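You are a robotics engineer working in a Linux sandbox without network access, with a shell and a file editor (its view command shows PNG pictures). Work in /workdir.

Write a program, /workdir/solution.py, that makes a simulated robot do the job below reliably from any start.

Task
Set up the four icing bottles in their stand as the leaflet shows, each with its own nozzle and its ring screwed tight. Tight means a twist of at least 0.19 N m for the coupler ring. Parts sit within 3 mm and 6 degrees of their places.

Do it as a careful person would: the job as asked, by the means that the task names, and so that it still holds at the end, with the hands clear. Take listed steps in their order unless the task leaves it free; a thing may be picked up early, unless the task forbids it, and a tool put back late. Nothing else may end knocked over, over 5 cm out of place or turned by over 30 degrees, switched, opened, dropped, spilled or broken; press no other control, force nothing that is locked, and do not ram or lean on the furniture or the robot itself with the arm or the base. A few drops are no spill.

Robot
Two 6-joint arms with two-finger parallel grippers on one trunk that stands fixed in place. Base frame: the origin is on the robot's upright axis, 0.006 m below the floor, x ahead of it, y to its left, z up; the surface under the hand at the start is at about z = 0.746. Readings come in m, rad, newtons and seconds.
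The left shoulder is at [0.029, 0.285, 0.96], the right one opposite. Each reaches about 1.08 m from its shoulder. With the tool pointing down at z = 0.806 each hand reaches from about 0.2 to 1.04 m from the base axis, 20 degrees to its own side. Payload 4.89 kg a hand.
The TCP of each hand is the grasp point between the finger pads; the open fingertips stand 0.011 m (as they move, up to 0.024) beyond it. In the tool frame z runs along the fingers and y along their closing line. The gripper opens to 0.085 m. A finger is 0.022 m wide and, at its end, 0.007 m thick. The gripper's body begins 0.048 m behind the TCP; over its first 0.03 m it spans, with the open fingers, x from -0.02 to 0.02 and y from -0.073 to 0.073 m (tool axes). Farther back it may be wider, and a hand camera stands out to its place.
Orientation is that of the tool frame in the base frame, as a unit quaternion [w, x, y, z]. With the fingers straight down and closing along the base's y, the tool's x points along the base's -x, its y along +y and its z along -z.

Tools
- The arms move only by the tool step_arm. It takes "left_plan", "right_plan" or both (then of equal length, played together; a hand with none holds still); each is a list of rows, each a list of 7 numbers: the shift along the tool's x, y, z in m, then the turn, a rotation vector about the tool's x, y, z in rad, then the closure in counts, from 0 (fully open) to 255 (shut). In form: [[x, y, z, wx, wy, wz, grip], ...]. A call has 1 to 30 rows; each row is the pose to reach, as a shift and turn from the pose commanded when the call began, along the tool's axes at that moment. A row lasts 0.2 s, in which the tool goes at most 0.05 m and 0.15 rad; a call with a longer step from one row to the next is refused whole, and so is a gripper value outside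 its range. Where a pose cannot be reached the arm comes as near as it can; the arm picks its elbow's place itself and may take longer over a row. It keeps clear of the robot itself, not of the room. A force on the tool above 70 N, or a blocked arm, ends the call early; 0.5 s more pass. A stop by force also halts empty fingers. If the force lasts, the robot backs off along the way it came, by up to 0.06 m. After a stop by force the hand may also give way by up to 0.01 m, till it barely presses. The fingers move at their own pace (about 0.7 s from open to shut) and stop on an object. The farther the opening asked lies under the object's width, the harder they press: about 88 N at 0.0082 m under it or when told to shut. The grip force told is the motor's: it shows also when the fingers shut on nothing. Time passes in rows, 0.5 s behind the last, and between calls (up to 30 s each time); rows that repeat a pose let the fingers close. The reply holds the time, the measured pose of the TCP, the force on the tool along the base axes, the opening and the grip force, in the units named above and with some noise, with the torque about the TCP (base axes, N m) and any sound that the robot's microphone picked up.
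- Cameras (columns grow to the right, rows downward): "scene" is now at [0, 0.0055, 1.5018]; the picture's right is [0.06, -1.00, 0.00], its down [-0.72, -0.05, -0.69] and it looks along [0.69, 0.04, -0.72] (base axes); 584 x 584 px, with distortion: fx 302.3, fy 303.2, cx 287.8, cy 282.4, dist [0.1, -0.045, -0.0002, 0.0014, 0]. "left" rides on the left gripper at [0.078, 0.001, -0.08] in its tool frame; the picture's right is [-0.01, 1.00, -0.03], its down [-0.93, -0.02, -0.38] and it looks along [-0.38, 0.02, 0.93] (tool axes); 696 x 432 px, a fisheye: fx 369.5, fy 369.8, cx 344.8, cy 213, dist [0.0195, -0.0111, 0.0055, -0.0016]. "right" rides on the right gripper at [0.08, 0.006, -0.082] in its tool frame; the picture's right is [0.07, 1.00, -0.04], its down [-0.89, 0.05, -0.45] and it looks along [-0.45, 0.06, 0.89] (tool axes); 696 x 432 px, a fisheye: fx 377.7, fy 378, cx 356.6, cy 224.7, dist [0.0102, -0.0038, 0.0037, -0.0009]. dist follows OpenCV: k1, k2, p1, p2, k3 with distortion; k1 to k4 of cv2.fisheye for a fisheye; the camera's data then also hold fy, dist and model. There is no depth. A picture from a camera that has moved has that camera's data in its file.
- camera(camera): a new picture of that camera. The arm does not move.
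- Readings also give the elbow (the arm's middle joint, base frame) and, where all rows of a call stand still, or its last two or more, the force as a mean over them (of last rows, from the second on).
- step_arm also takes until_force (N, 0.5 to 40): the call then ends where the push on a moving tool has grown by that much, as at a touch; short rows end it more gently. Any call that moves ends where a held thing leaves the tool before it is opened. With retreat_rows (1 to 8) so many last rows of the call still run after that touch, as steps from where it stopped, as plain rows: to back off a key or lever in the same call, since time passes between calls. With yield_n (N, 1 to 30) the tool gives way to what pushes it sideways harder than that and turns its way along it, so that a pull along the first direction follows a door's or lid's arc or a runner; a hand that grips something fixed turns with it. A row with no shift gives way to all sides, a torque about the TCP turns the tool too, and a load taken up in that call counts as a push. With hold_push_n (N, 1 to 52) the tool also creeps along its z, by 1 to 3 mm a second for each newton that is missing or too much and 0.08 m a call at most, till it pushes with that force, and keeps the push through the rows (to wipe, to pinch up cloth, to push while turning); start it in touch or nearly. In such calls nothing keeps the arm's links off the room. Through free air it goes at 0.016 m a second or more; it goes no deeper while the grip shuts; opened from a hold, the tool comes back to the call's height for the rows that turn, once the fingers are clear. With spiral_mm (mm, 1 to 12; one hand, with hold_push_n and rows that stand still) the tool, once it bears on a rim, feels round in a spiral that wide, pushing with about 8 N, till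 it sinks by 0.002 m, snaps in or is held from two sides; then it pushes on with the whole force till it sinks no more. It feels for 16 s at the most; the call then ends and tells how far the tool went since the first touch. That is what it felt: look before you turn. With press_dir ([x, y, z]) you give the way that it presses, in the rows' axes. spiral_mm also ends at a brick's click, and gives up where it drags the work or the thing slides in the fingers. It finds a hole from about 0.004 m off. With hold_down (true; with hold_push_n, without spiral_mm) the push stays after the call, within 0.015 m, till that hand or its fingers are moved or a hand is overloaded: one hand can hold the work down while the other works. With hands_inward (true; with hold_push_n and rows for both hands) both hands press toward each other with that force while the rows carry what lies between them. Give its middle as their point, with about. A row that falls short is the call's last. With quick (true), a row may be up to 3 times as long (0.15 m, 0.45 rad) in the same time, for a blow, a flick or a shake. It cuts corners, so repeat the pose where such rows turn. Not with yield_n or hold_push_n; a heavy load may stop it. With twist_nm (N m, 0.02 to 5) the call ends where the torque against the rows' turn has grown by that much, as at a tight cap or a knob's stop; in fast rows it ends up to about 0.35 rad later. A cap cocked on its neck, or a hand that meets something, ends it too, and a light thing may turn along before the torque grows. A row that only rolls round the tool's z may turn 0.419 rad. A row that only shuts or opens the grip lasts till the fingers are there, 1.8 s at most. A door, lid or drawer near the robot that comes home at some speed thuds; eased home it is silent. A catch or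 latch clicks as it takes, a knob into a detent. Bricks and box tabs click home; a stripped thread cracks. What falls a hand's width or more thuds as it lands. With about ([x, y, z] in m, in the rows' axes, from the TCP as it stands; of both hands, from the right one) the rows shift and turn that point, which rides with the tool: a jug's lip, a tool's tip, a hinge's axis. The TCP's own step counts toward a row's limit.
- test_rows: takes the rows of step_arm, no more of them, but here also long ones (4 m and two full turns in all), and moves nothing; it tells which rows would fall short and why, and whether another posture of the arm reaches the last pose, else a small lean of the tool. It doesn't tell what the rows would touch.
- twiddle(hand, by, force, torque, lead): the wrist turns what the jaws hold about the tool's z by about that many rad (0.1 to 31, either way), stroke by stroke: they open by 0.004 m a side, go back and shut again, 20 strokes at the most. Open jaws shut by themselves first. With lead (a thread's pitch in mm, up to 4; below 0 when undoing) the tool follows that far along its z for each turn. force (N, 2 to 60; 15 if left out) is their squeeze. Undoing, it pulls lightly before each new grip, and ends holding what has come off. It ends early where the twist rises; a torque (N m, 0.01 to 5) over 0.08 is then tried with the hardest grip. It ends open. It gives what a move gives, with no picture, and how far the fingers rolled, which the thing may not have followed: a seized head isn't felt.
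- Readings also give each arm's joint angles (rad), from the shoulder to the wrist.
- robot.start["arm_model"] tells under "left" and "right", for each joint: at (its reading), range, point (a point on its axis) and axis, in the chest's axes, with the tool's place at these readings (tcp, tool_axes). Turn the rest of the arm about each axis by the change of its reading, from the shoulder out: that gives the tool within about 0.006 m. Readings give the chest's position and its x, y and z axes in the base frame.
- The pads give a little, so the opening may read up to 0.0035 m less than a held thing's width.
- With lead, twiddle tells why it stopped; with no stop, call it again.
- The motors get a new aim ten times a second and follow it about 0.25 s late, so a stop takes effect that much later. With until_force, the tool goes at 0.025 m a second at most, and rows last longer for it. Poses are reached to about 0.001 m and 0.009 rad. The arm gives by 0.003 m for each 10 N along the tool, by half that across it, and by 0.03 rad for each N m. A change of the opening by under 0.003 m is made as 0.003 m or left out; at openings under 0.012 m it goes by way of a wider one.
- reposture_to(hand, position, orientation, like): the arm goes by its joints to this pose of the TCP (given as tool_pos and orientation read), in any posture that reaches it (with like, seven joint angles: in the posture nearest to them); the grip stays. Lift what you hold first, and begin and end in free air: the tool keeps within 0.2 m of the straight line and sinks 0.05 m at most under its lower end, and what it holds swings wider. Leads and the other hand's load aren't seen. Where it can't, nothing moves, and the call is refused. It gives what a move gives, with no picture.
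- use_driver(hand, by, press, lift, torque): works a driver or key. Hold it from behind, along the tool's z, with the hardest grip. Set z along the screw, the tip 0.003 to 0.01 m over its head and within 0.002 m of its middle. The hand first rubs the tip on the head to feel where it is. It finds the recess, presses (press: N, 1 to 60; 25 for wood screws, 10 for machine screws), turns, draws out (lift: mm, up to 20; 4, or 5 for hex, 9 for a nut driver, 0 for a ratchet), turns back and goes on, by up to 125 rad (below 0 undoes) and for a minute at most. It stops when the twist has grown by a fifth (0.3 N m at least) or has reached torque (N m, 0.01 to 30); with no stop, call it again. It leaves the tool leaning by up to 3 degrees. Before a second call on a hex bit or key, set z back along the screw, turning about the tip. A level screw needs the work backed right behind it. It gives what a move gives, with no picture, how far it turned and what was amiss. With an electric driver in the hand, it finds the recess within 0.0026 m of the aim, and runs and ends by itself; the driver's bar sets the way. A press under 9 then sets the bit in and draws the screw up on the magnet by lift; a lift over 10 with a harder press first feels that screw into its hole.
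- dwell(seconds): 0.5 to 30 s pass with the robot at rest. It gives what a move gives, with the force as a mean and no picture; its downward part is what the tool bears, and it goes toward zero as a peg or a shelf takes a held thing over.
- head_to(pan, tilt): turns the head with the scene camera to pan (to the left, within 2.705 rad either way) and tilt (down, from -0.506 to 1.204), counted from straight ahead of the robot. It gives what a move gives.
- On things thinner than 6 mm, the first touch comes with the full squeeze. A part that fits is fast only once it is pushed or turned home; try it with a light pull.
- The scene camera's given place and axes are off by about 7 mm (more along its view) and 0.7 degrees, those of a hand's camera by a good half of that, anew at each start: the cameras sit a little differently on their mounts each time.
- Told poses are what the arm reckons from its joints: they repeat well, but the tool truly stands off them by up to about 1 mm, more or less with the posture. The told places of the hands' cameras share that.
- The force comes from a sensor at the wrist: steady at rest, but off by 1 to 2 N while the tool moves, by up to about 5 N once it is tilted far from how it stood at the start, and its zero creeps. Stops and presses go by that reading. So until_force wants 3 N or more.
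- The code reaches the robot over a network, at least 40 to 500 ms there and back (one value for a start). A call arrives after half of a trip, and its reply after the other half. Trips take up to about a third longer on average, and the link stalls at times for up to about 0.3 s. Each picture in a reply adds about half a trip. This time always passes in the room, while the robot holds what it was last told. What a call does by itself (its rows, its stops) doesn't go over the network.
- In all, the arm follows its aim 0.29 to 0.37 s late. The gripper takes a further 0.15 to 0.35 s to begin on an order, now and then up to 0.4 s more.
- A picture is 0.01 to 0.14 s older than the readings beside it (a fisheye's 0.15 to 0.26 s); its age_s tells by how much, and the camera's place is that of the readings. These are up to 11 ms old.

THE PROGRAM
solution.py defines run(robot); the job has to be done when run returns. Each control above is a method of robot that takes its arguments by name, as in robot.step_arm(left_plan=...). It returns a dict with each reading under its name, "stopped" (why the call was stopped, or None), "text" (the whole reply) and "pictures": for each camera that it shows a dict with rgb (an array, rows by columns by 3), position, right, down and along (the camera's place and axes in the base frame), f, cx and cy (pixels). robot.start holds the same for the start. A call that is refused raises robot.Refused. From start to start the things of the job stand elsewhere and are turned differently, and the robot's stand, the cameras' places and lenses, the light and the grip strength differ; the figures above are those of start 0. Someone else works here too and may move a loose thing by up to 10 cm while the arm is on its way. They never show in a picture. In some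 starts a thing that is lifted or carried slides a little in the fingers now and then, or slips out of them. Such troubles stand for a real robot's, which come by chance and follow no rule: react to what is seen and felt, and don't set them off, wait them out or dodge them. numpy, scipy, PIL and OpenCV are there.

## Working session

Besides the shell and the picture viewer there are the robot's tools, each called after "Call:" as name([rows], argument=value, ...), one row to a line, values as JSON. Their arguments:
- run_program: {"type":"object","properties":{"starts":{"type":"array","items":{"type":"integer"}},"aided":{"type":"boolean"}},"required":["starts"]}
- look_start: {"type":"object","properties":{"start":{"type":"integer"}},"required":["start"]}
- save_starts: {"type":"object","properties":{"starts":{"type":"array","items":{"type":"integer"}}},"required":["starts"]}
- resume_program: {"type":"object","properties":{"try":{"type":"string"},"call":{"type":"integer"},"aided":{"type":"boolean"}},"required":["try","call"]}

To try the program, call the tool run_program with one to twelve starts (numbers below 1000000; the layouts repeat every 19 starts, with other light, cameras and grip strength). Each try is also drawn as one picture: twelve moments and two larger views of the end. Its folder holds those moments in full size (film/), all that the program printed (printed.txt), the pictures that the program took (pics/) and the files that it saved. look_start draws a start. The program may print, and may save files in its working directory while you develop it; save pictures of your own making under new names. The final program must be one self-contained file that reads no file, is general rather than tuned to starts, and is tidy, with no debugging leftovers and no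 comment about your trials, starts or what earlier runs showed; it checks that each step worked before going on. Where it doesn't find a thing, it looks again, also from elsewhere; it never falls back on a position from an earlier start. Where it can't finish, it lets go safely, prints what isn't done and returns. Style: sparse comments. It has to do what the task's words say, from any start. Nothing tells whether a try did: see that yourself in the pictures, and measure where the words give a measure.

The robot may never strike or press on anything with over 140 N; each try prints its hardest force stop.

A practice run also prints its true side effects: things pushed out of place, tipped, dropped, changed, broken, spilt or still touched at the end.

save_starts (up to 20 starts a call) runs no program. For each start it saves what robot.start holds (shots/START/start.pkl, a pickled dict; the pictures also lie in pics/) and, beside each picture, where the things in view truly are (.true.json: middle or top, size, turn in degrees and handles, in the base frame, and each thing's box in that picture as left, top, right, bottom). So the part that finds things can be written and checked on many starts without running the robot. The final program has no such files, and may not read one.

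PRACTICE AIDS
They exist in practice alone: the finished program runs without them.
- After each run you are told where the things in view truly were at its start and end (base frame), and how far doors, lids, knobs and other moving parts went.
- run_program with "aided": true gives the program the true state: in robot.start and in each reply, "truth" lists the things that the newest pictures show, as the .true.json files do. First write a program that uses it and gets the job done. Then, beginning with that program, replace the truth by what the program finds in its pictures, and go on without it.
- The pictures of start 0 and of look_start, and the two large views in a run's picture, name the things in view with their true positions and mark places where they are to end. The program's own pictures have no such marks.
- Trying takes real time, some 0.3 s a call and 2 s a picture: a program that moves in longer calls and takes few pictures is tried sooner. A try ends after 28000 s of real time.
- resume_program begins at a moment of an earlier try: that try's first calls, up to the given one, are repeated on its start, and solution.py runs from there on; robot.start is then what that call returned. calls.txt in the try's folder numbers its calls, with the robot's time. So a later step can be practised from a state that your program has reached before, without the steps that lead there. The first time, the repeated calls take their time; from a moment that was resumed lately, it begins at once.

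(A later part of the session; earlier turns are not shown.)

```bash
cd /workdir && cat dev/p9_job.py
```

```text
# Moving about and looking

def fit_level(outline_of, views, guess, sigma, reaches, mount=None, hidden=None):
    """A level pattern's pose, and the share of its outline found in each view; may also correct a camera's mount."""
    def outlines(x):
        if mount is not None:
            mount[:] = x[4:]
        *outline, used = outline_of(Pose(x[:3], yawed(x[3])))
        return [(view, (*outline, used & ~covered)) for view, covered in zip(views, covers)]

    points = outline_of(guess)[0]
    covers = [hidden(points, view.eye) if hidden else np.zeros(len(points), bool) for view in views]
    start = [*guess.p, guess.yaw]
    if mount is not None:
        start, sigma = start + [0] * 6, [*sigma] + [0.003] * 3 + [0.007] * 3
    x, support = fit_edges(outlines, start, sigma, reaches)
    return Pose(x[:3], yawed(x[3])), support[:, 0] / np.maximum(support[:, 1], 15)


class Surveyor:
    def __init__(self, robot):
        self.link = Link(robot)
        self.left, self.right = self.arms = [Arm(self.link, side) for side in ("left", "right")]
        self.world = World(self.arms)
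        self.world.scene = View(self.link.state["pictures"]["scene"], np.zeros(6))

    def other(self, arm):
        return self.left if arm is self.right else self.right

    def go(self, arm, goal):
        rows = self.world.route(arm, goal, max(arm.asked, arm.opening))
        if rows is None:
            raise Stuck(f"the {arm.side} hand has no clear way")
        stopped = arm.follow(rows)
        if stopped:
            raise Stuck(f"the {arm.side} hand was stopped: {stopped}")

    def park(self, arm):
        rest = self.world.rest(arm)
        if norm(arm.tool.p - rest.p) > 0.03:
            self.go(arm, rest)

    def tour(self, arm, tools):
        """Pictures from these poses, nearest first."""
        def way(tool):
            return norm(tool.p - arm.tool.p) / 0.3 + norm(Posture(arm, tool).angles - Posture(arm, arm.tool).angles)

        views, tools = [], list(tools)
        while tools:
            tools.sort(key=way)
            rows = self.world.route(arm, tools.pop(0), max(arm.asked, arm.opening))
            if rows is not None and not arm.follow(rows + rows[-1:]):
                if arm.asked < OPEN:
                    arm.grip(OPEN)
                views.append(arm.picture())
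        return views

    def circle(self, arm, target, distance, count):
        """Pictures of one place, with the hand turned as many ways as it can be."""
        self.park(self.other(arm))
        tools = self.world.viewpoints(arm, target, distance, (-0.3, 0, 0.3))
        chosen = sorted(tools, key=lambda tool: norm(rotvec(tool.R.T @ arm.tool.R)))[:1]
        while 0 < len(chosen) < count:
            chosen.append(max(tools, key=lambda tool: min(norm(rotvec(tool.R.T @ c.R) * (2, 2, 1)) for c in chosen)))
        return self.tour(arm, chosen)

    def read_scene(self):
        world = self.world
        world.wall = spot_wall(world.scene, world.table) or world.wall
        world.leaflet = spot_leaflet(world.scene, world.table) or world.leaflet
        world.pan = spot_pan([world.scene], world.table) or world.pan

    def look_around(self):
        world = self.world
        for pan in (0.0, 0.3, -0.3, None):
            self.read_scene()
            world.stand = spot_stand([world.scene], world.table)
            if all((world.wall, world.leaflet, world.pan, world.stand)):
                return
            if pan is not None:
                self.link.call("head_to", pan=pan, tilt=0.85)
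                world.scene = View(self.link.call("camera", camera="scene")["pictures"]["scene"], world.scene.mount)
        raise Stuck("the stand, the nozzle pan and the leaflet are not all in sight")

    def calibrate(self, arm):
        """Measures the empty stand, and with it the table's height and how the hand's camera sits and sees white."""
        world = self.world
        for _ in range(4):
            arm.mount[:] = 0
            views = self.circle(arm, world.stand.p, 0.26, 5)
            world.stand = spot_stand(views, world.table, around(world.stand, 0.15)) or world.stand
            for pockets in (0, 1, -1) if len(views) > 3 else ():
                guess = world.stand.shifted(pockets * POCKET_PITCH * world.stand.R[:, 0])
                stand, support = fit_level(stand_outline, views, guess, (0.01, 0.01, 0.01, 0.03),
                                           (12, 12, 8, 5, 3, 2, 2), arm.mount)
                log("calibrate", arm.side, stand.p, np.degrees(stand.yaw), support)
                if support.mean() > 0.87 and support.min() > 0.6:
                    world.stand, world.table = stand, stand.p[2] - STAND_HEIGHT
                    plain = [view.project(stand.place(grid((-0.14, 0.14), (-0.017, -0.017), 0.02))) for view in views]
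                    arm.white = np.median(np.vstack([v.sample(p)[v.shows(p)] for v, p in zip(views, plain)]), 0)
                    return
        raise Stuck("the stand cannot be measured")

    def correct_scene(self):
        """Corrects the head's camera by the stand as the hand has measured it."""
        def outlines(x):
            scene.mount[:] = x
            return [(scene, stand_outline(stand))]

        scene, stand = self.world.scene, self.world.stand
        seen = spot_stand([scene], self.world.table, around(stand, 0.06)) or stand
        rough = np.r_[0, 0, 0, rotvec(swing(seen.p - scene.eye, stand.p - scene.eye)) @ scene.axes]
        _, support = fit_edges(outlines, rough, [0.006, 0.006, 0.01] + [0.012] * 3, (4, 3, 2, 2))
        log("scene", support[0])
        if support[0, 0] > 0.85 * support[0, 1]:
            self.world.doubt = 0.02
        else:
            scene.mount[:] = rough
        self.read_scene()

    def measure_pan(self, views):
        world = self.world
        guesses = [world.pan, spot_pan(views, world.table, around(world.pan, 0.12)) or world.pan]
        pan, support = best_fit(fit_level(mat_outline, views, guess.shifted(by), (0.02, 0.02, 0.0001, 0.1), (8, 6, 4, 3, 2))
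                                for guess in guesses for by in grid((-0.008, 0.008), (-0.008, 0.008), 0.008))
        log("pan", (pan.p - world.pan.p) * 1e3, (pan.p - guesses[1].p) * 1e3, support.mean())
        if support.mean() > 0.7:
            world.pan = pan

    def find_stand(self, arm):
        """Looks for the stand again, and takes what is seated in it along."""
        world = self.world
        views = self.circle(arm, world.stand.p, 0.33, 3)
        fits = [fit_level(stand_outline, views, guess, (0.01, 0.01, 0.0005, 0.03), (12, 8, 5, 3, 2))
                for guess in (world.stand, spot_stand(views, world.table, around(world.stand, 0.15))) if guess and views]
        if fits:
            world.move_stand(best_fit(fits)[0])

    def survey(self, frame, xs, ys, kinds, wanted=3.5):
        """Looks over a patch of the table for the loose parts of these kinds."""
        world = self.world
        area = frame.place(grid(xs, ys, 0.03))
        area = area[world.on_table(area, 0.06) & (area[:, 0] > 0.25)]
        if not len(area):
            return
        area[:, 2] = world.table + (0.06 if Bottle in kinds else 0.015)
        arm = self.left if area[:, 1].mean() > world.stand.p[1] else self.right
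        self.park(self.other(arm))
        views = self.tour(arm, world.coverage(arm, area, wanted, 0.3 if Bottle in kinds else 0.26))
        if not views:
            return
        if Bottle not in kinds:
            self.measure_pan(views)
        ground = world.ground(frame.place(grid(np.add(xs, (-0.03, 0.03)), np.add(ys, (-0.03, 0.03)), 0.003)))
        certain = [part for part in world.parts if part.seated]
        for kind in kinds:
            loose = [part for part in world.parts if isinstance(part, kind) and not part.seated]
            if loose:
                certain += recognise(loose, views, ground, certain)
        log("survey", len(views), "views", *[f"\n   {p} {p.middle} {np.degrees(p.pose.tilt):.0f}" for p in certain if not p.seated])

    def search(self, part):
        """Looks for a missing part where it was last, then further round, then over the whole table."""
        world = self.world
        near = world.pan.p if part.last_seen is None else part.last_seen
        patches = sorted(world.wall.place(grid((-0.25, 0.15), (-1.02, -0.22), 0.4)), key=lambda p: norm(p - near))
        for middle, reach in [(near, 0.11), (near, 0.22)] * (part.last_seen is not None) + [(p, 0.2) for p in patches]:
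            self.survey(Pose(middle, world.wall.R), (-reach, reach), (-reach, reach),
                        (Bottle,) if isinstance(part, Bottle) else (Ring, Nozzle))
            if part.pose is not None:
                return
        raise Missing(f"{part} is nowhere to be seen")

    def get_bearings(self):
        world = self.world
        self.look_around()
        self.calibrate(self.right)
        self.correct_scene()
        self.survey(world.pan, (-0.17, 0.13), (-0.23, 0.16), (Ring, Nozzle), 4)
        self.calibrate(self.left)
        self.survey(world.wall, (-0.36, 0.21), (-0.48, -0.12), (Bottle,), 2.5)
        for part in world.parts:
            if part.pose is None:
                with suppress(Missing):
                    self.search(part)
        world.unknown_below = 0.0


# The job

def close_to(pose, place):
    log("sits", (pose.p - place.p) * 1e3, np.degrees(between(pose.axis, place.axis)))
    return norm(pose.p - place.p) < 0.0025 and between(pose.axis, place.axis) < np.radians(5)


class Job(Surveyor):
    def __init__(self, robot):
        super().__init__(robot)
        self.bottles = [Bottle(colour, BOTTLE) for colour in COLOURS]
        self.nozzles = [Nozzle(metal, CONES[metal]) for metal in NOZZLES]
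        self.rings = [Ring("white", RING) for _ in COLOURS]
        self.world.parts = self.bottles + self.nozzles + self.rings
        self.busy = self.left

    def set_of(self, part):
        """The bottle, nozzle and ring that belong together."""
        return self.world.parts[self.world.parts.index(part) % 4::4]

    def seat_of(self, part):
        if isinstance(part, Bottle):
            pocket = vec(POCKET_X[self.bottles.index(part)], POCKET_Y, POCKET_FLOOR - STAND_HEIGHT)
            return self.world.stand @ Pose(pocket, np.eye(3))
        return self.set_of(part)[0].pose @ Pose((NECK_TOP if isinstance(part, Nozzle) else RING_START) * UP, np.eye(3))

    def measure_seat(self, part, views):
        """Measures what the part goes into or onto; tells whether it is where it was thought to be."""
        world = self.world
        if isinstance(part, Bottle):
            stand, support = fit_level(stand_outline, views, world.stand, (0.002, 0.002, 0.0002, 0.005), (6, 4, 3, 2),
                                       hidden=world.hider())
            log("stand", (stand.p - world.stand.p) * 1e3, support)
            if support.mean() > 0.6:
                world.move_stand(stand)
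            return support.mean() > 0.6
        bottle, nozzle, _ = self.set_of(part)
        shape, own = (NECK, (bottle,)) if part is nozzle else (CAPPED[nozzle.tint], (bottle, nozzle))
        pose, support = fit_part(shape, views, bottle.pose, vec(0.002, 0.002, 0.0001), 0.002, (8, 6, 4, 3, 2), world.hider(*own))
        log("neck", (pose.p - bottle.pose.p) * 1e3, support)
        if support > 0.4:
            shift = pose.place(NECK_TOP * UP) - bottle.pose.place(NECK_TOP * UP)
            for piece in self.set_of(part):
                if piece.seated:
                    piece.pose = piece.pose.shifted(shift)
        return support > 0.4

    def confirm(self, arm, part):
        """Looks at a part just before taking it, since it may have been moved."""
        upright = part.pose.tilt < 0.01
        pose, support = locate(part.shape, [arm.picture()], part.pose, vec(0.002, 0.002, 0), 0 if upright else 8,
                               shift=vec(0.003, 0.003, 0.0001), tilt=0.005 if upright else 0.03,
                               hidden=self.world.hider(part))
        log("confirm", (middle_of(part.shape, pose) - part.middle) * 1e3, np.degrees(between(pose.axis, part.pose.axis)), support)
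        if support > 0.5:
            part.rest_at(pose)
        elif part.last_seen is None or norm(part.last_seen - part.middle) > 0.002:
            part.lose()
            raise Stuck(f"{part} is no longer where it was")

    def pick(self, part, plan):
        arm = self.busy = plan.arm
        self.park(self.other(arm))
        part.pose = part.pose.spun(plan.spin)
        arm.asked = plan.opening
        self.go(arm, (part.pose @ plan.grasp).backed(HOVER))
        self.confirm(arm, part)
        tool = part.pose @ plan.grasp
        blocked = arm.line(tool.backed(0.03), until_force=5) or arm.line(tool, until_force=5)
        log("descended", tool.local(arm.tool.p) * 1e3, blocked, arm.reading("force"))
        if norm(arm.tool.p - tool.p) < 0.003:
            arm.settle(arm.tool.backed(0.0025) if blocked else tool, until_force=5)
            arm.grip(plan.width - SQUEEZE)
            log("gripped", arm.opening, arm.reading("finger_force"), arm.reading("force"))
            if arm.gripping and arm.opening < plan.width + 0.004:
                arm.load, arm.held = part, plan.grasp.inverse()
                arm.line(tool.shifted(0.03 * UP), 0.012)
                return
            arm.grip(plan.opening)
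        arm.line(tool.backed(HOVER), 0.015)
        part.failed_grasps.append(tool.R)
        part.lose()
        raise Stuck(f"the fingers did not get {part}")

    def aim(self, arm, goal):
        """The pose of the tool that puts its load at the goal."""
        now = arm.tool @ arm.held
        askew = rotvec(swing(now.axis, goal.axis))
        for share in (1, 0.7, 0.4, 0):
            R = turn(askew * share * (norm(askew) > 0.03))
            if isinstance(arm.load, Bottle) and goal.tilt < 0.1:
                R = yawed(wrap(goal.yaw - heading(R @ arm.tool.R[:, 1]), np.pi / 2)) @ R
            tool = Pose(goal.p, R @ now.R) @ arm.held.inverse()
            if (1 - share) * norm(askew) < 0.12 and self.world.gaps(arm, [tool], arm.opening, self.set_of(arm.load))[0] > -0.001:
                return tool
        raise Stuck(f"{arm.load} lies badly in the fingers")

    def carry(self, arm, goal):
        """Takes the load over the goal and sees how it lies in the fingers; returns that picture."""
        part = arm.load
        above = goal.shifted(part.clearing * UP) @ arm.held.inverse()
        if between(above.place(arm.camera.p) - above.p, UP) < 0.45:
            above = above.shifted(-0.03 * unit(above.R[:, 0] * (1, 1, 0)))
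        self.go(arm, above)
        view = arm.picture()
        part.pose = held_pose(part, view, view.tool @ arm.held)
        arm.held = view.tool.inverse() @ part.pose
        return view

    def lower(self, arm, goal, entry):
        """Lowers the load till it bears on something, and returns how far over the goal that is."""
        tool = self.aim(arm, goal)
        ready = tool.shifted((entry + 0.008) * UP)
        if not (arm.line(ready, until_force=5) or arm.settle(ready, until_force=5)):
            arm.line(tool.shifted(-0.006 * UP), 0.004, until_force=4)
        log("lowered", (arm.tool.p - tool.p) * 1e3, arm.reading("force"))
        return arm.tool.p[2] - tool.p[2]

    def release(self, arm):
        arm.load.pose, arm.load = arm.tool @ arm.held, None
        arm.grip(arm.opening + 0.012)
        arm.line(arm.tool.backed(HOVER + 0.01), 0.015, rest=2)

    def set_down(self, arm, goal):
        part = arm.load
        self.carry(arm, goal)
        self.lower(arm, goal, 0.01)
        self.release(arm)
        self.inspect(arm, part, goal)

    def inspect(self, arm, part, guess):
        """Measures a part from several sides."""
        views = self.circle(arm, middle_of(part.shape, guess), 0.22, 3)
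        pose, support = locate(part.shape, views, guess, vec(0.014, 0.014, 0.014), 32, hidden=self.world.hider(part))
        log("inspect", (pose.p - guess.p) * 1e3, np.degrees(pose.tilt), support)
        if support < 0.5:
            part.lose(guess.p)
            raise Stuck(f"{part} is not where it was let go")
        part.rest_at(pose)
        return views

    def check_seated(self, arm, part):
        part.pose, view = self.seat_of(part), arm.picture()
        self.measure_seat(part, [view])
        pose, support = fit_part(part.shape, [view], self.seat_of(part), vec(0.003, 0.003, 0.0002), 0.05, (8, 6, 4, 3, 2),
                                 self.world.hider(part))
        log("seated?", support)
        if support > 0.5 and close_to(pose, self.seat_of(part)):
            part.pose = self.seat_of(part)
        else:
            self.measure_seat(part, self.inspect(arm, part, self.seat_of(part).shifted(0.005 * UP)))
            if not close_to(part.pose, self.seat_of(part)):
                raise Stuck(f"{part} does not sit in its place")
        part.seated = True

    def insert(self, arm, goal):
        part = arm.load
        offset = self.seat_of(part).inverse() @ goal
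        if not self.measure_seat(part, [self.carry(arm, goal)]):
            self.find_stand(self.other(arm))
            self.park(self.other(arm))
            self.measure_seat(part, [self.carry(arm, self.seat_of(part) @ offset)])
        if self.lower(arm, self.seat_of(part) @ offset, part.entry) > 0.0035:
            arm.feel_in()
        self.release(arm)
        self.check_seated(arm, part)

    def try_seating(self, part):
        world, seat = self.world, self.seat_of(part)
        if part.pose is None:
            self.search(part)
        step = 90 if isinstance(part, Bottle) else 15
        plan = plan_move(world, part, [seat.spun(a) for a in np.radians(np.arange(0, 360, step))], self.busy)
        direct = plan is not None
        plan = plan or plan_relay(world, part, self.busy)
        if plan is None:
            part.lose()
            raise Stuck(f"neither hand can get at {part}")
        log("PLAN", part, direct, plan.arm.side, "cost %.1f beta %.0f open %.3f tilt %.0f" % (plan.cost, np.degrees(np.arctan2(-plan.grasp.axis[0], -plan.grasp.axis[2])), plan.opening, np.degrees(part.pose.tilt)))
        self.pick(part, plan)
        (self.insert if direct else self.set_down)(plan.arm, plan.goal)

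    def put_aside(self):
        """Sets down whatever a hand still holds."""
        for arm in self.arms:
            if arm.load:
                with suppress(Stuck):
                    self.carry(arm, plan_landing(self.world, arm))
            if arm.load:
                with suppress(Stuck):
                    arm.line(arm.tool.shifted((self.world.table - arm.tool.p[2]) * UP), until_force=4)
                    part = arm.load
                    self.release(arm)
                    part.lose()

    def keep_trying(self, step, part, done):
        for _ in range(8):
            try:
                step(part)
            except Missing:
                raise
            except Stuck as trouble:
                print(f"Trying again: {trouble}.")
                self.put_aside()
            if done():
                return
        raise Stuck(f"all tries with {part} have failed")

    def screw(self, arm, height):
        """Turns the ring between the fingers home from so high up; tells whether it then bears the twist."""
        due, rolled = 2 * np.pi * height * 1000 / THREAD_PITCH, 0.0
        for _ in range(5):
            reply = self.link.call("twiddle", hand=arm.side, by=max(due - rolled, 1.0) + 3, force=15, torque=TWIST,
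                                   lead=THREAD_PITCH)
            rolled += abs(reply.get("fingers rolled", 0))
            log("twiddle", rolled, reply["stopped"], arm.tool.p, arm.reading("force"))
            if reply["stopped"] or rolled > due + 8:
                break
        if rolled < due - 6:
            # It binds far too early, so it is cocked: undo it and let it settle.
            self.link.call("twiddle", hand=arm.side, by=-rolled - 1.5, force=15, torque=2 * TWIST, lead=-THREAD_PITCH)
            arm.grip(Ring.width + 0.014)
            return False
        arm.grip(Ring.width - 2 * SQUEEZE)
        start = arm.tool
        stopped = arm.follow([start.spun(0.012 * k) for k in range(1, 31)], twist_nm=TWIST - 0.01)
        log("twist", stopped, rotvec(start.R.T @ arm.tool.R), arm.opening, arm.reading("force"))
        bears = arm.gripping and "torque" in (stopped or "")
        arm.grip(Ring.width + 0.014)
        return bears

    def measure_ring(self, arm, ring, home):
        view = arm.picture()
        self.measure_seat(ring, [view])
        guess = self.seat_of(ring).shifted(home * UP)
        ring.pose, support = locate(RING, [view], guess, vec(0, 0, 0.01), 0, shift=vec(0.0001, 0.0001, 0.005), tilt=0.03,
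                                    hidden=self.world.hider(ring))
        log("home?", (ring.pose.p - guess.p) * 1e3, np.degrees(ring.pose.tilt), support)
        if support < 0.5 or not close_to(ring.pose, guess):
            self.measure_seat(ring, self.inspect(arm, ring, guess))

    def try_tightening(self, ring):
        if not ring.seated:
            self.keep_trying(self.try_seating, ring, lambda: ring.seated)
        plan = plan_turning(self.world, ring, self.busy)
        if plan is None:
            raise Stuck("neither hand can turn the ring")
        arm = self.busy = plan.arm
        self.park(self.other(arm))
        arm.asked = plan.opening
        self.go(arm, (ring.pose.spun(plan.spin) @ plan.grasp).backed(HOVER + 0.01))
        if not self.measure_seat(ring, [arm.picture()]):
            self.find_stand(arm)
            raise Stuck("the ring is not where it was")
        tool = ring.pose.spun(plan.spin) @ plan.grasp
        height = ring.pose.p[2] - self.set_of(ring)[0].pose.p[2] - RING_HOME
        bears = not (arm.line(tool, until_force=5) or arm.settle(tool)) and self.screw(arm, height)
        arm.line(arm.tool.backed(HOVER + 0.02), 0.015, rest=2)
        self.measure_ring(arm, ring, RING_HOME - RING_START)
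        seat = self.seat_of(ring)
        ring.tight = bears and close_to(ring.pose, seat.shifted((RING_HOME - RING_START) * UP))
        ring.pose = seat.shifted(np.clip(ring.pose.p[2] - seat.p[2], RING_HOME - RING_START, 0) * UP)
        if not ring.tight:
            raise Stuck("the ring is not yet tight")

    def work(self):
        self.get_bearings()
        for part in self.bottles + self.nozzles:
            self.keep_trying(self.try_seating, part, lambda: part.seated)
        for ring in self.rings:
            self.keep_trying(self.try_tightening, ring, lambda: ring.tight)

    def finish(self):
        if self.world.unknown_below == 0:
            self.put_aside()
            for arm in (self.busy, self.other(self.busy)):
                with suppress(Stuck):
                    self.park(arm)
        undone = [f"{part} is not in its place" for part in self.bottles + self.nozzles if not part.seated]
        undone += [f"the ring of {bottle} is not tight" for bottle, ring in zip(self.bottles, self.rings) if not ring.tight]
        print("Not done: " + "; ".join(undone) + "." if undone else "All four bottles are set up.")


def run(robot):
    job = Job(robot)
    try:
        job.work()
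    except Stuck as trouble:
        print(f"Stopping: {trouble}.")
    finally:
        job.finish()
```

```bash
cd /workdir && cat dev/p1_core.py dev/p2_fit.py dev/p3_shapes.py
```

```text
"""Sets up four icing bottles: bottles into the stand, nozzles on, rings screwed tight."""
import itertools
from collections import namedtuple
from contextlib import suppress
from functools import cached_property

import cv2
import numpy as np
from scipy.optimize import linear_sum_assignment
from scipy.spatial.transform import Rotation

UP = np.array([0.0, 0.0, 1.0])
DOWN = np.diag([-1.0, 1.0, -1.0])


def vec(*values):
    return np.array(values, float)


def norm(v):
    return np.linalg.norm(v, axis=-1)


def unit(v):
    return v / np.maximum(norm(v), 1e-12)[..., None]


def turn(rotvec):
    return cv2.Rodrigues(np.asarray(rotvec, float))[0]


def rotvec(R):
    return Rotation.from_matrix(R).as_rotvec()


def yawed(angle):
    return turn(UP * angle)


def heading(v):
    return np.arctan2(v[1], v[0])


def level(angle):
    return vec(np.cos(angle), np.sin(angle), 0)


def wrap(angle, period=2 * np.pi):
    return (angle + period / 2) % period - period / 2


def between(a, b):
    return np.arctan2(norm(np.cross(a, b)), a @ b)


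def swing(a, b):
    """The shortest rotation that takes direction a to direction b."""
    cross = np.cross(a, b)
    if norm(cross) < 1e-9:
        return np.eye(3) if a @ b > 0 else turn(np.pi * frame_along(a)[:, 0])
    return turn(unit(cross) * between(a, b))


def frame_along(axis):
    x = unit(np.cross(np.eye(3)[np.argmin(np.abs(axis))], axis))
    return np.stack([x, np.cross(axis, x), axis], 1)


def grid(xs, ys, step):
    return vec(*itertools.product(*(np.arange(low, high + step / 2, step) for low, high in (xs, ys)), [0]))


class Pose:
    def __init__(self, p, R):
        self.p, self.R = np.array(p, float), np.array(R, float)

    def __matmul__(self, other):
        return Pose(self.p + self.R @ other.p, self.R @ other.R)

    def inverse(self):
        return Pose(-self.R.T @ self.p, self.R.T)

    def place(self, points):
        return self.p + points @ self.R.T

    def local(self, points):
        return (points - self.p) @ self.R

    def shifted(self, by):
        return Pose(self.p + by, self.R)

    def spun(self, angle):
        return Pose(self.p, self.R @ yawed(angle))

    def backed(self, distance):
        return self.shifted(-distance * self.axis)

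    @property
    def axis(self):
        return self.R[:, 2]

    @property
    def yaw(self):
        return heading(self.R[:, 0])

    @property
    def tilt(self):
        return between(self.axis, UP)


class View:
    """A picture and its camera. `mount` is the camera's shared correction: shift and turn in its own axes."""

    def __init__(self, picture, mount, white=200.0):
        self.rgb = np.ascontiguousarray(picture["rgb"])
        self.image = cv2.GaussianBlur(self.rgb.astype(np.float32), (0, 0), 0.8)
        self.size = vec(self.rgb.shape[1], self.rgb.shape[0])
        self.told_eye = np.array(picture["position"], float)
        u, _, vt = np.linalg.svd(np.stack([picture[k] for k in ("right", "down", "along")], 1))
        self.told_axes = u @ vt
        self.f = vec(picture["f"], picture.get("fy", picture["f"]))
        self.c = vec(picture["cx"], picture["cy"])
        self.dist = np.array(picture.get("dist", np.zeros(5)), float)
        self.fisheye = picture.get("model") == "fisheye"
        self.mount, self.white = mount, white
        self.free = np.ones(self.rgb.shape[:2], np.uint8)

    def block(self, points, margin):
        hull = cv2.convexHull(np.round(self.project(points)).astype(np.int32))
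        cv2.fillConvexPoly(self.free, hull, 0)
        cv2.polylines(self.free, [hull], True, 0, 2 * margin + 1)

    @property
    def eye(self):
        return self.told_eye + self.told_axes @ self.mount[:3]

    @property
    def axes(self):
        return self.told_axes @ turn(self.mount[3:])

    def project(self, points):
        q = (points - self.eye) @ self.axes
        x, y, z = q[..., 0], q[..., 1], q[..., 2]
        k = self.dist
        if self.fisheye:
            r = np.maximum(np.hypot(x, y), 1e-9)
            t = np.minimum(np.arctan2(r, z), 1.5)
            t2 = t * t
            scale = t * (1 + t2 * (k[0] + t2 * (k[1] + t2 * (k[2] + t2 * k[3])))) / r
            x, y = x * scale, y * scale
        else:
            x, y = x / np.maximum(z, 1e-3), y / np.maximum(z, 1e-3)
            r2 = np.minimum(x * x + y * y, 2.5)
            scale = 1 + r2 * (k[0] + r2 * (k[1] + r2 * k[4]))
            x, y = (x * scale + 2 * k[2] * x * y + k[3] * (r2 + 2 * x * x),
                    y * scale + k[2] * (r2 + 2 * y * y) + 2 * k[3] * x * y)
        return np.stack([x, y], -1) * self.f + self.c

    def rays(self, pixels):
        m = (np.asarray(pixels, float) - self.c) / self.f
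        k = self.dist
        r = np.maximum(norm(m), 1e-9)
        t = r.copy()
        for _ in range(8):
            t2 = t * t
            if self.fisheye:
                t = r / (1 + t2 * (k[0] + t2 * (k[1] + t2 * (k[2] + t2 * k[3]))))
            else:
                t2 = np.minimum(t2, 2.5)
                t = r / (1 + t2 * (k[0] + t2 * (k[1] + t2 * k[4])))
        if not self.fisheye:
            t = np.arctan(t)
        return np.concatenate([m * (np.sin(t) / r)[..., None], np.cos(t)[..., None]], -1) @ self.axes.T

    def on_plane(self, pixels, z):
        d = self.rays(pixels)
        return self.eye + d * ((z - self.eye[2]) / np.minimum(d[..., 2], -1e-3))[..., None]

    def shows(self, pixels, margin=3):
        inside = np.all((pixels >= margin) & (pixels <= self.size - 1 - margin), -1)
        u = np.clip(pixels, 0, self.size - 1).astype(int)
        return inside & (self.free[u[..., 1], u[..., 0]] > 0)

    def sample(self, pixels, image=None):
        image = self.image if image is None else image
        flat = np.asarray(pixels, np.float32).reshape(-1, 2)
        padded = np.zeros((-(-max(len(flat), 1) // 1024) * 1024, 2), np.float32)
        padded[:len(flat)] = flat
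        out = cv2.remap(image, padded.reshape(-1, 1024, 2), None, cv2.INTER_LINEAR, borderMode=cv2.BORDER_REPLICATE)
        return out.reshape(len(padded), -1)[:len(flat)].reshape(np.shape(pixels)[:-1] + image.shape[2:])

    @cached_property
    def edges(self):
        """For each of eight directions, how clearly an edge with that normal lies near each pixel."""
        smooth = cv2.GaussianBlur(np.log(self.image + 30), (0, 0), 0.8)
        g = cv2.Sobel(smooth, -1, 1, 0) + 1j * cv2.Sobel(smooth, -1, 0, 1)
        tensor = cv2.GaussianBlur((g * g).mean(-1).view(np.float32).reshape(*g.shape[:2], 2), (0, 0), 0.8)
        size, angle = np.sqrt(norm(tensor)) / 8, np.arctan2(tensor[..., 1], tensor[..., 0]) / 2
        clear = np.clip((size - 0.004) / 0.014, 0, 1) * (size > 0.6 * cv2.dilate(size, np.ones((5, 5))))
        spread = cv2.getStructuringElement(cv2.MORPH_ELLIPSE, (5, 5))
        maps = [cv2.GaussianBlur(cv2.dilate(clear * np.cos(angle - k * np.pi / 8) ** 8, spread), (0, 0), 1) for k in range(8)]
        return np.where(self.free[..., None] > 0, np.stack(maps, -1), 0.3).astype(np.float32)


# Edge fitting. An outline is (points, tangents, sign, used): the thing lies to the left of the tangent as the
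# camera sees it; sign is 1 where it is the brighter side, -1 where it is the darker one, 0 where either may be.

def outline_pixels(view, points, tangents):
    pixels = view.project(points)
    along = unit(view.project(points + 1e-4 * tangents) - pixels)
    return pixels, np.stack([along[..., 1], -along[..., 0]], -1)


def edge_strength(step, sign):
    return np.where(sign == 0, norm(step) / np.sqrt(3), sign * step.mean(-1))


def find_edges(view, pixels, normals, sign, reach):
    """Offset of the best edge along each normal, and its strength."""
    offsets = np.arange(-reach - 1.5, reach + 1.6, 0.5)
    line = pixels[:, None] + offsets[:, None] * normals[:, None]
    side = 1.2 * np.stack([-normals[:, 1], normals[:, 0]], -1)[:, None]
    profile = (view.sample(line) + view.sample(line + side) + view.sample(line - side)) / 3
    strength = edge_strength(profile[:, 4:] - profile[:, :-4], sign[:, None])
    inner = strength[:, 1:-1]
    peak = (inner >= strength[:, :-2]) & (inner > strength[:, 2:]) & (inner > 0)
    merit = np.where(peak, np.sqrt(np.maximum(inner, 0)) * np.exp(-0.5 * (offsets[3:-3] / reach) ** 2), 0)
    best, i = merit.argmax(1), np.arange(len(pixels))
    a, b, c = (strength[i, best + k] for k in range(3))
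    shift = np.clip(0.5 * (a - c) / np.minimum(a - 2 * b + c, -1e-6), -0.5, 0.5)
    return offsets[3:-3][best] + 0.5 * shift, np.where(merit[i, best] > 0, b, 0)


def fit_edges(outlines, start, sigma, reaches, faint=8.0, centre=None):
    """Adjusts parameters till outlines(x), a list of (view, outline), lies on edges; also gives each view's support."""
    x, sigma = np.array(start, float), np.asarray(sigma, float)
    centre = x.copy() if centre is None else centre
    for reach in reaches:
        seen, normals, offsets, weights = [], [], [], []
        for view, (points, tangents, sign, used) in outlines(x):
            pixels, normal = outline_pixels(view, points, tangents)
            offset, strength = find_edges(view, pixels, normal, sign, reach)
            ok = used & view.shows(pixels)
            seen.append((pixels, ok, offset, strength))
            normals.append(normal)
            offsets.append(offset)
            weights.append(ok * np.clip(strength / faint - 0.25, 0, 1) ** 2)
        normals, offsets, weights = map(np.concatenate, (normals, offsets, weights))
        here = np.concatenate([s[0] for s in seen])
        J = np.empty((len(here), len(x)))
        for k, step in enumerate(np.diag(sigma * 1e-2)):
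            moved = np.concatenate([view.project(o[0]) for view, o in outlines(x + step)])
            J[:, k] = ((moved - here) * normals).sum(1) * 100
        delta, width = np.zeros(len(x)), max(0.7, 0.4 * reach)
        for _ in range(6):
            w = weights / (1 + ((offsets - J @ delta) / width) ** 2) ** 2
            delta = np.linalg.solve((J.T * w) @ J + np.eye(len(x)), (J.T * w) @ offsets + (centre - x) / sigma)
        x = x + delta * sigma
    support = [(((np.abs(offset) < 1.2) & (strength > faint / 2) & ok).sum(), ok.sum()) for _, ok, offset, strength in seen]
    outlines(x)
    return x, np.array(support)


def polygon_outline(corners, spacing, inset):
    points, tangents = [], []
    for a, b in zip(corners, np.roll(corners, -1, 0)):
        length = norm(b - a)
        s = np.linspace(inset, length - inset, int(length / spacing) + 1)
        points.append(a + s[:, None] * unit(b - a))
        tangents.append(np.tile(unit(b - a), (len(s), 1)))
    return np.vstack(points), np.vstack(tangents)


def rectangle(x, y, half_x, half_y):
    return vec(x, y, 0) + vec([-1, -1, 0], [1, -1, 0], [1, 1, 0], [-1, 1, 0]) * vec(half_x, half_y, 0)


# The things of the job. The leaflet gives the order of the steps and each bottle's pocket and nozzle.

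COLOURS = ("blue", "green", "pink", "yellow")
NOZZLES = ("silver", "gold", "black", "red")
LABEL_RGB = vec([70, 125, 210], [100, 175, 95], [240, 140, 195], [240, 225, 100])
TINTS = dict(blue=(0.32, 0.49, 0.66), green=(0.37, 0.54, 0.32), pink=(0.74, 0.42, 0.54), yellow=(0.76, 0.66, 0.27),
             silver=(0.44, 0.46, 0.48), gold=(0.5, 0.43, 0.19), black=(0.12, 0.125, 0.145), red=(0.6, 0.19, 0.19),
             white=(0.53, 0.54, 0.56))
TABLE_GUESS = 0.742
STAND_HEIGHT, POCKET_FLOOR, POCKET_HALF, POCKET_Y = 0.04, 0.012, 0.02175, 0.013
POCKET_PITCH = 0.07
POCKET_X = POCKET_PITCH * (np.arange(4) - 1.5)
PAN_FLOOR, PAN_RIM, PEG_TOP = 0.004, 0.014, 0.023
PAN_HALF, MAT_HALF, MAT_AT = vec(0.115, 0.16), vec(0.08, 0.12), vec(-0.02, -0.025)
PEGS = vec(*itertools.product((-0.06, 0.02), (0.06, 0, -0.06, -0.115)))
BOTTLE_HALF, BOTTLE_CORNER, BODY_TOP, NECK_TOP, BOTTLE_TOP = 0.021, 0.0095, 0.078, 0.11, 0.12
RING_START, RING_HOME, THREAD_PITCH = 0.107, 0.098, 3.0
TWIST = 0.26  # N m, a safe margin over the 0.19 that counts as tight
TEMPLATE_STEP = 6


def box_distance(points, centre, half):
    q = np.abs(points - centre) - half
    return norm(np.maximum(q, 0)) + np.minimum(q.max(-1), 0)


def prism_distance(sideways, z, low, high):
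    upward = np.maximum(low - z, z - high)
    return np.hypot(np.maximum(sideways, 0), np.maximum(upward, 0)) + np.minimum(np.maximum(sideways, upward), 0)


class Lathe:
    """A solid of revolution, given as (height, radius) from its base up; marks are (height, radius, sign) circles."""

    def __init__(self, profile, marks=(), sign=0, count=40):
        self.z, self.r = np.array(profile, float).T / 1000
        self.marks = [(z / 1000, r / 1000, s) for z, r, s in marks]
        self.sign, self.count = sign, count
        self.height, self.radius = self.z[-1], self.r.max()

    def radius_at(self, z):
        return np.interp(z, self.z + 1e-7 * np.arange(len(self.z)), self.r, left=-1, right=-1)

    def hides(self, points, eye, margin=0.0):
        """Which points, in the solid's own axes, it covers from the eye."""
        along = unit(eye - points)[:, None] * np.linspace(0.001, 1.2 * self.height + self.radius, 24)[:, None]
        q = points[:, None] + along
        return (np.hypot(q[..., 0], q[..., 1]) < self.radius_at(q[..., 2]) + margin).any(1)

    def distance(self, points):
        q = np.stack([np.hypot(points[:, 0], points[:, 1]), points[:, 2]], 1)
        corners = np.c_[np.r_[0, self.r, 0], np.r_[self.z[0], self.z, self.z[-1]]]
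        sides, offsets = np.diff(corners, axis=0), q[:, None] - corners[:-1]
        along = np.clip((offsets * sides).sum(-1) / (sides ** 2).sum(-1), 0, 1)
        return norm(offsets - along[..., None] * sides).min(1) * np.where(q[:, 0] < self.radius_at(q[:, 1]), -1, 1)

    @cached_property
    def surface(self):
        return vec(*[r * level(a) + z * UP for z, r in zip(self.z, self.r) for a in np.radians(np.arange(0, 360, 30))])

    @cached_property
    def templates(self):
        """Outline points and normals as complex numbers, for each angle between the axis and the line of sight."""
        spots, normals = [], []
        for angle in np.radians(np.clip(np.arange(0, 181, TEMPLATE_STEP), 1, 179)):
            toward, up = vec(np.sin(angle), 0, np.cos(angle)), vec(-np.cos(angle), 0, np.sin(angle))
            points, tangents, _, used = self.outline(Pose(-self.height / 2 * UP, np.eye(3)), 0.3 * toward)
            pick = np.flatnonzero(used)[np.linspace(0, used.sum() - 1, 32).round().astype(int)]
            flat = up + 1j * np.cross(up, toward)
            spots.append(points[pick] @ flat / (1 - points[pick] @ toward / 0.3))
            normals.append(1j * (tangents[pick] @ flat))
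        return np.array(spots, np.complex64), np.array(normals)

    def outline(self, pose, eye):
        base, axis = pose.p, pose.axis
        toward = eye - base
        x = unit(toward - axis * (toward @ axis) + 1e-7 * frame_along(axis)[:, 0])
        frame = np.stack([x, np.cross(axis, x), axis], 1)
        e = toward @ frame
        z, r = np.r_[self.z[0], self.z, self.z[-1]], np.r_[0, self.r, 0]
        dz, dr = np.diff(z), np.diff(r)

        def facing(i, cos):
            return dz[i] * (e[0] * cos - r[i]) - dr[i] * (e[2] - z[i]) > 0

        def circle(height, radius):
            a = np.linspace(0, 2 * np.pi, self.count if radius > 0.0085 else self.count // 2, endpoint=False)
            return (np.stack([radius * np.cos(a), radius * np.sin(a), 0 * a + height], 1),
                    np.stack([-np.sin(a), np.cos(a), 0 * a], 1), np.cos(a))

        parts = []
        for i in range(1, len(z) - 1):
            if dr[i - 1] * dz[i] - dz[i - 1] * dr[i] > 0.3 * np.hypot(dz[i], dr[i]) * np.hypot(dz[i - 1], dr[i - 1]):
                points, tangents, cos = circle(z[i], r[i])
                below, above = facing(i - 1, cos), facing(i, cos)
                parts.append((points, tangents * np.where(above, 1, -1)[:, None], self.sign, below != above))
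            if dz[i] > 0.003 and i < len(z) - 2:
                cos = (r[i] + dr[i] / dz[i] * (e[2] - z[i])) / e[0]
                s = np.linspace(0, 1, 4 if dz[i] < 0.008 else 7 if dz[i] < 0.02 else 15)[:-1]
                s = s + 0.5 / len(s)
                for side in (1, -1):
                    c = np.clip(cos, -1, 1)
                    radial = vec(c, side * np.sqrt(1 - c * c), 0)
                    points = np.outer(r[i] + s * dr[i], radial) + np.outer(z[i] + s * dz[i], UP)
                    tangent = side * unit(dr[i] * radial + dz[i] * UP)
                    parts.append((points, np.tile(tangent, (len(s), 1)), self.sign, np.full(len(s), abs(cos) < 0.98)))
        for height, radius, sign in self.marks:
            points, tangents, _ = circle(height, radius)
            up = 1 if height > self.z[0] else -1
            parts.append((points, up * tangents, sign, np.full(len(points), up * (e[2] - height) > 0.2 * e[0])))
        points, tangents, used = (np.concatenate([p[k] for p in parts]) for k in (0, 1, 3))
        signs = np.concatenate([np.full(len(p[0]), p[2]) for p in parts])
        used[used] = ~self.hides(points[used], e, -3e-4)
        return base + points @ frame.T, tangents @ frame.T, signs, used


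class SquareBottle:
    """A body with rounded corners under a turned neck."""
    height, radius = BOTTLE_TOP, BOTTLE_HALF
    corners = rectangle(0, 0, BOTTLE_HALF - BOTTLE_CORNER, BOTTLE_HALF - BOTTLE_CORNER)
    surface = np.vstack([rectangle(0, 0, half, half) + z * UP
                         for z, half in [(z, BOTTLE_HALF) for z in np.linspace(0, BODY_TOP, 6)] + [(NECK_TOP, 0.01)]])

    @property
    def templates(self):
        return ANY_BOTTLE.templates

    def distance(self, points):
        sideways = box_distance(points[:, :2], 0, BOTTLE_HALF - BOTTLE_CORNER) - BOTTLE_CORNER
        return np.minimum(prism_distance(sideways, points[:, 2], 0, BODY_TOP + 0.006), NECK.distance(points))

    def hides(self, points, eye, margin=0.0):
        along = unit(eye - points)[:, None] * np.linspace(0.002, 0.2, 50)[:, None]
        return (self.distance((points[:, None] + along).reshape(-1, 3)).reshape(len(points), -1) < margin).any(1)

    def outline(self, pose, eye):
        e, parts = pose.local(eye), []
        for z, side in ((0.002, -1), (BODY_TOP, 1)):
            points, tangents = polygon_outline(rectangle(0, 0, BOTTLE_HALF, BOTTLE_HALF) + z * UP, 0.004, 0.0085)
            outward = np.cross(tangents, UP)
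            wall, end = (((e - points) * n).sum(1) > 0 for n in (outward, outward + side * 0.8 * UP))
            parts.append((points, tangents * np.where(end, side, -side)[:, None], wall != end))
        toward = e - self.corners
        for side in (1, -1):
            grazing = heading(toward.T) + side * np.arccos(np.minimum(BOTTLE_CORNER / norm(toward[:, :2]), 1))
            k = (side * wrap(grazing - heading(e))).argmin()
            points = self.corners[k] + BOTTLE_CORNER * level(grazing[k]) + np.outer(np.linspace(0.008, 0.072, 14), UP)
            parts.append((points, np.tile(side * UP, (14, 1)), np.full(14, np.abs(e[:2]).max() > 0.03)))
        points, tangents, used = (np.concatenate([part[k] for part in parts]) for k in range(3))
        body = pose.place(points), tangents @ pose.R.T, np.zeros(len(points)), used & ~NECK.hides(points, e, 0.001)
        return tuple(np.concatenate(pair) for pair in zip(body, NECK.outline(pose, eye)))


NECK = Lathe([(90, 16.5), (95, 16.5), (95, 13.3), (110, 13.3), (110, 9.6), (116, 9.3), (120, 7.2)], [(120, 5.4, 0)])
BOTTLE = SquareBottle()
ANY_BOTTLE = Lathe([(2, 23), (78, 23), (90, 16.5), (95, 16.5), (95, 13.3), (110, 13.3), (120, 7.2)], [(120, 5.4, 0)])
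RING = Lathe([(0, 18), (15, 18), (16, 17.2)], [(16, 11.8, -1), (0, 14, -1)])
CONES = {name: Lathe([(0, 13.1), (1.5, 13.1), (1.5, 11.6), (12, 10.95), (height, tip)], [(0, 10.2, -1)])
         for name, height, tip in zip(NOZZLES, (42, 39.6, 43.6, 36), (1.7, 5.3, 4.4, 6.1))}
CAPPED = {name: Lathe([(90, 16.5), (95, 16.5), (95, 13.3), *zip(1000 * (NECK_TOP + cone.z[1:]), 1000 * cone.r[1:])])
          for name, cone in CONES.items()}
ANY_CONE = Lathe([(0, 13.1), (1.5, 13.1), (1.5, 11.6), (12, 10.95), (40, 4)])


def flat_outline(pose, polygons):
    """Outline of polygons, given as (corners, spacing, inset, sign), that lie in a pose's plane."""
    parts = [polygon_outline(*polygon[:3]) for polygon in polygons]
    points, tangents = (np.vstack([part[k] for part in parts]) for k in (0, 1))
    signs = np.concatenate([np.full(len(part[0]), polygon[3]) for part, polygon in zip(parts, polygons)])
    return pose.place(points), tangents @ pose.R.T, signs, np.ones(len(points), bool)


def stand_outline(pose):
    return flat_outline(pose, [(rectangle(0, 0, 0.1502, 0.0502), 0.008, 0.005, 1)]
                        + [(rectangle(x, POCKET_Y, POCKET_HALF, POCKET_HALF)[::-1], 0.006, 0.004, 1) for x in POCKET_X])


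def mat_outline(pose):
    return flat_outline(pose, [(rectangle(*MAT_AT, *MAT_HALF), 0.006, 0.004, 0)])
```

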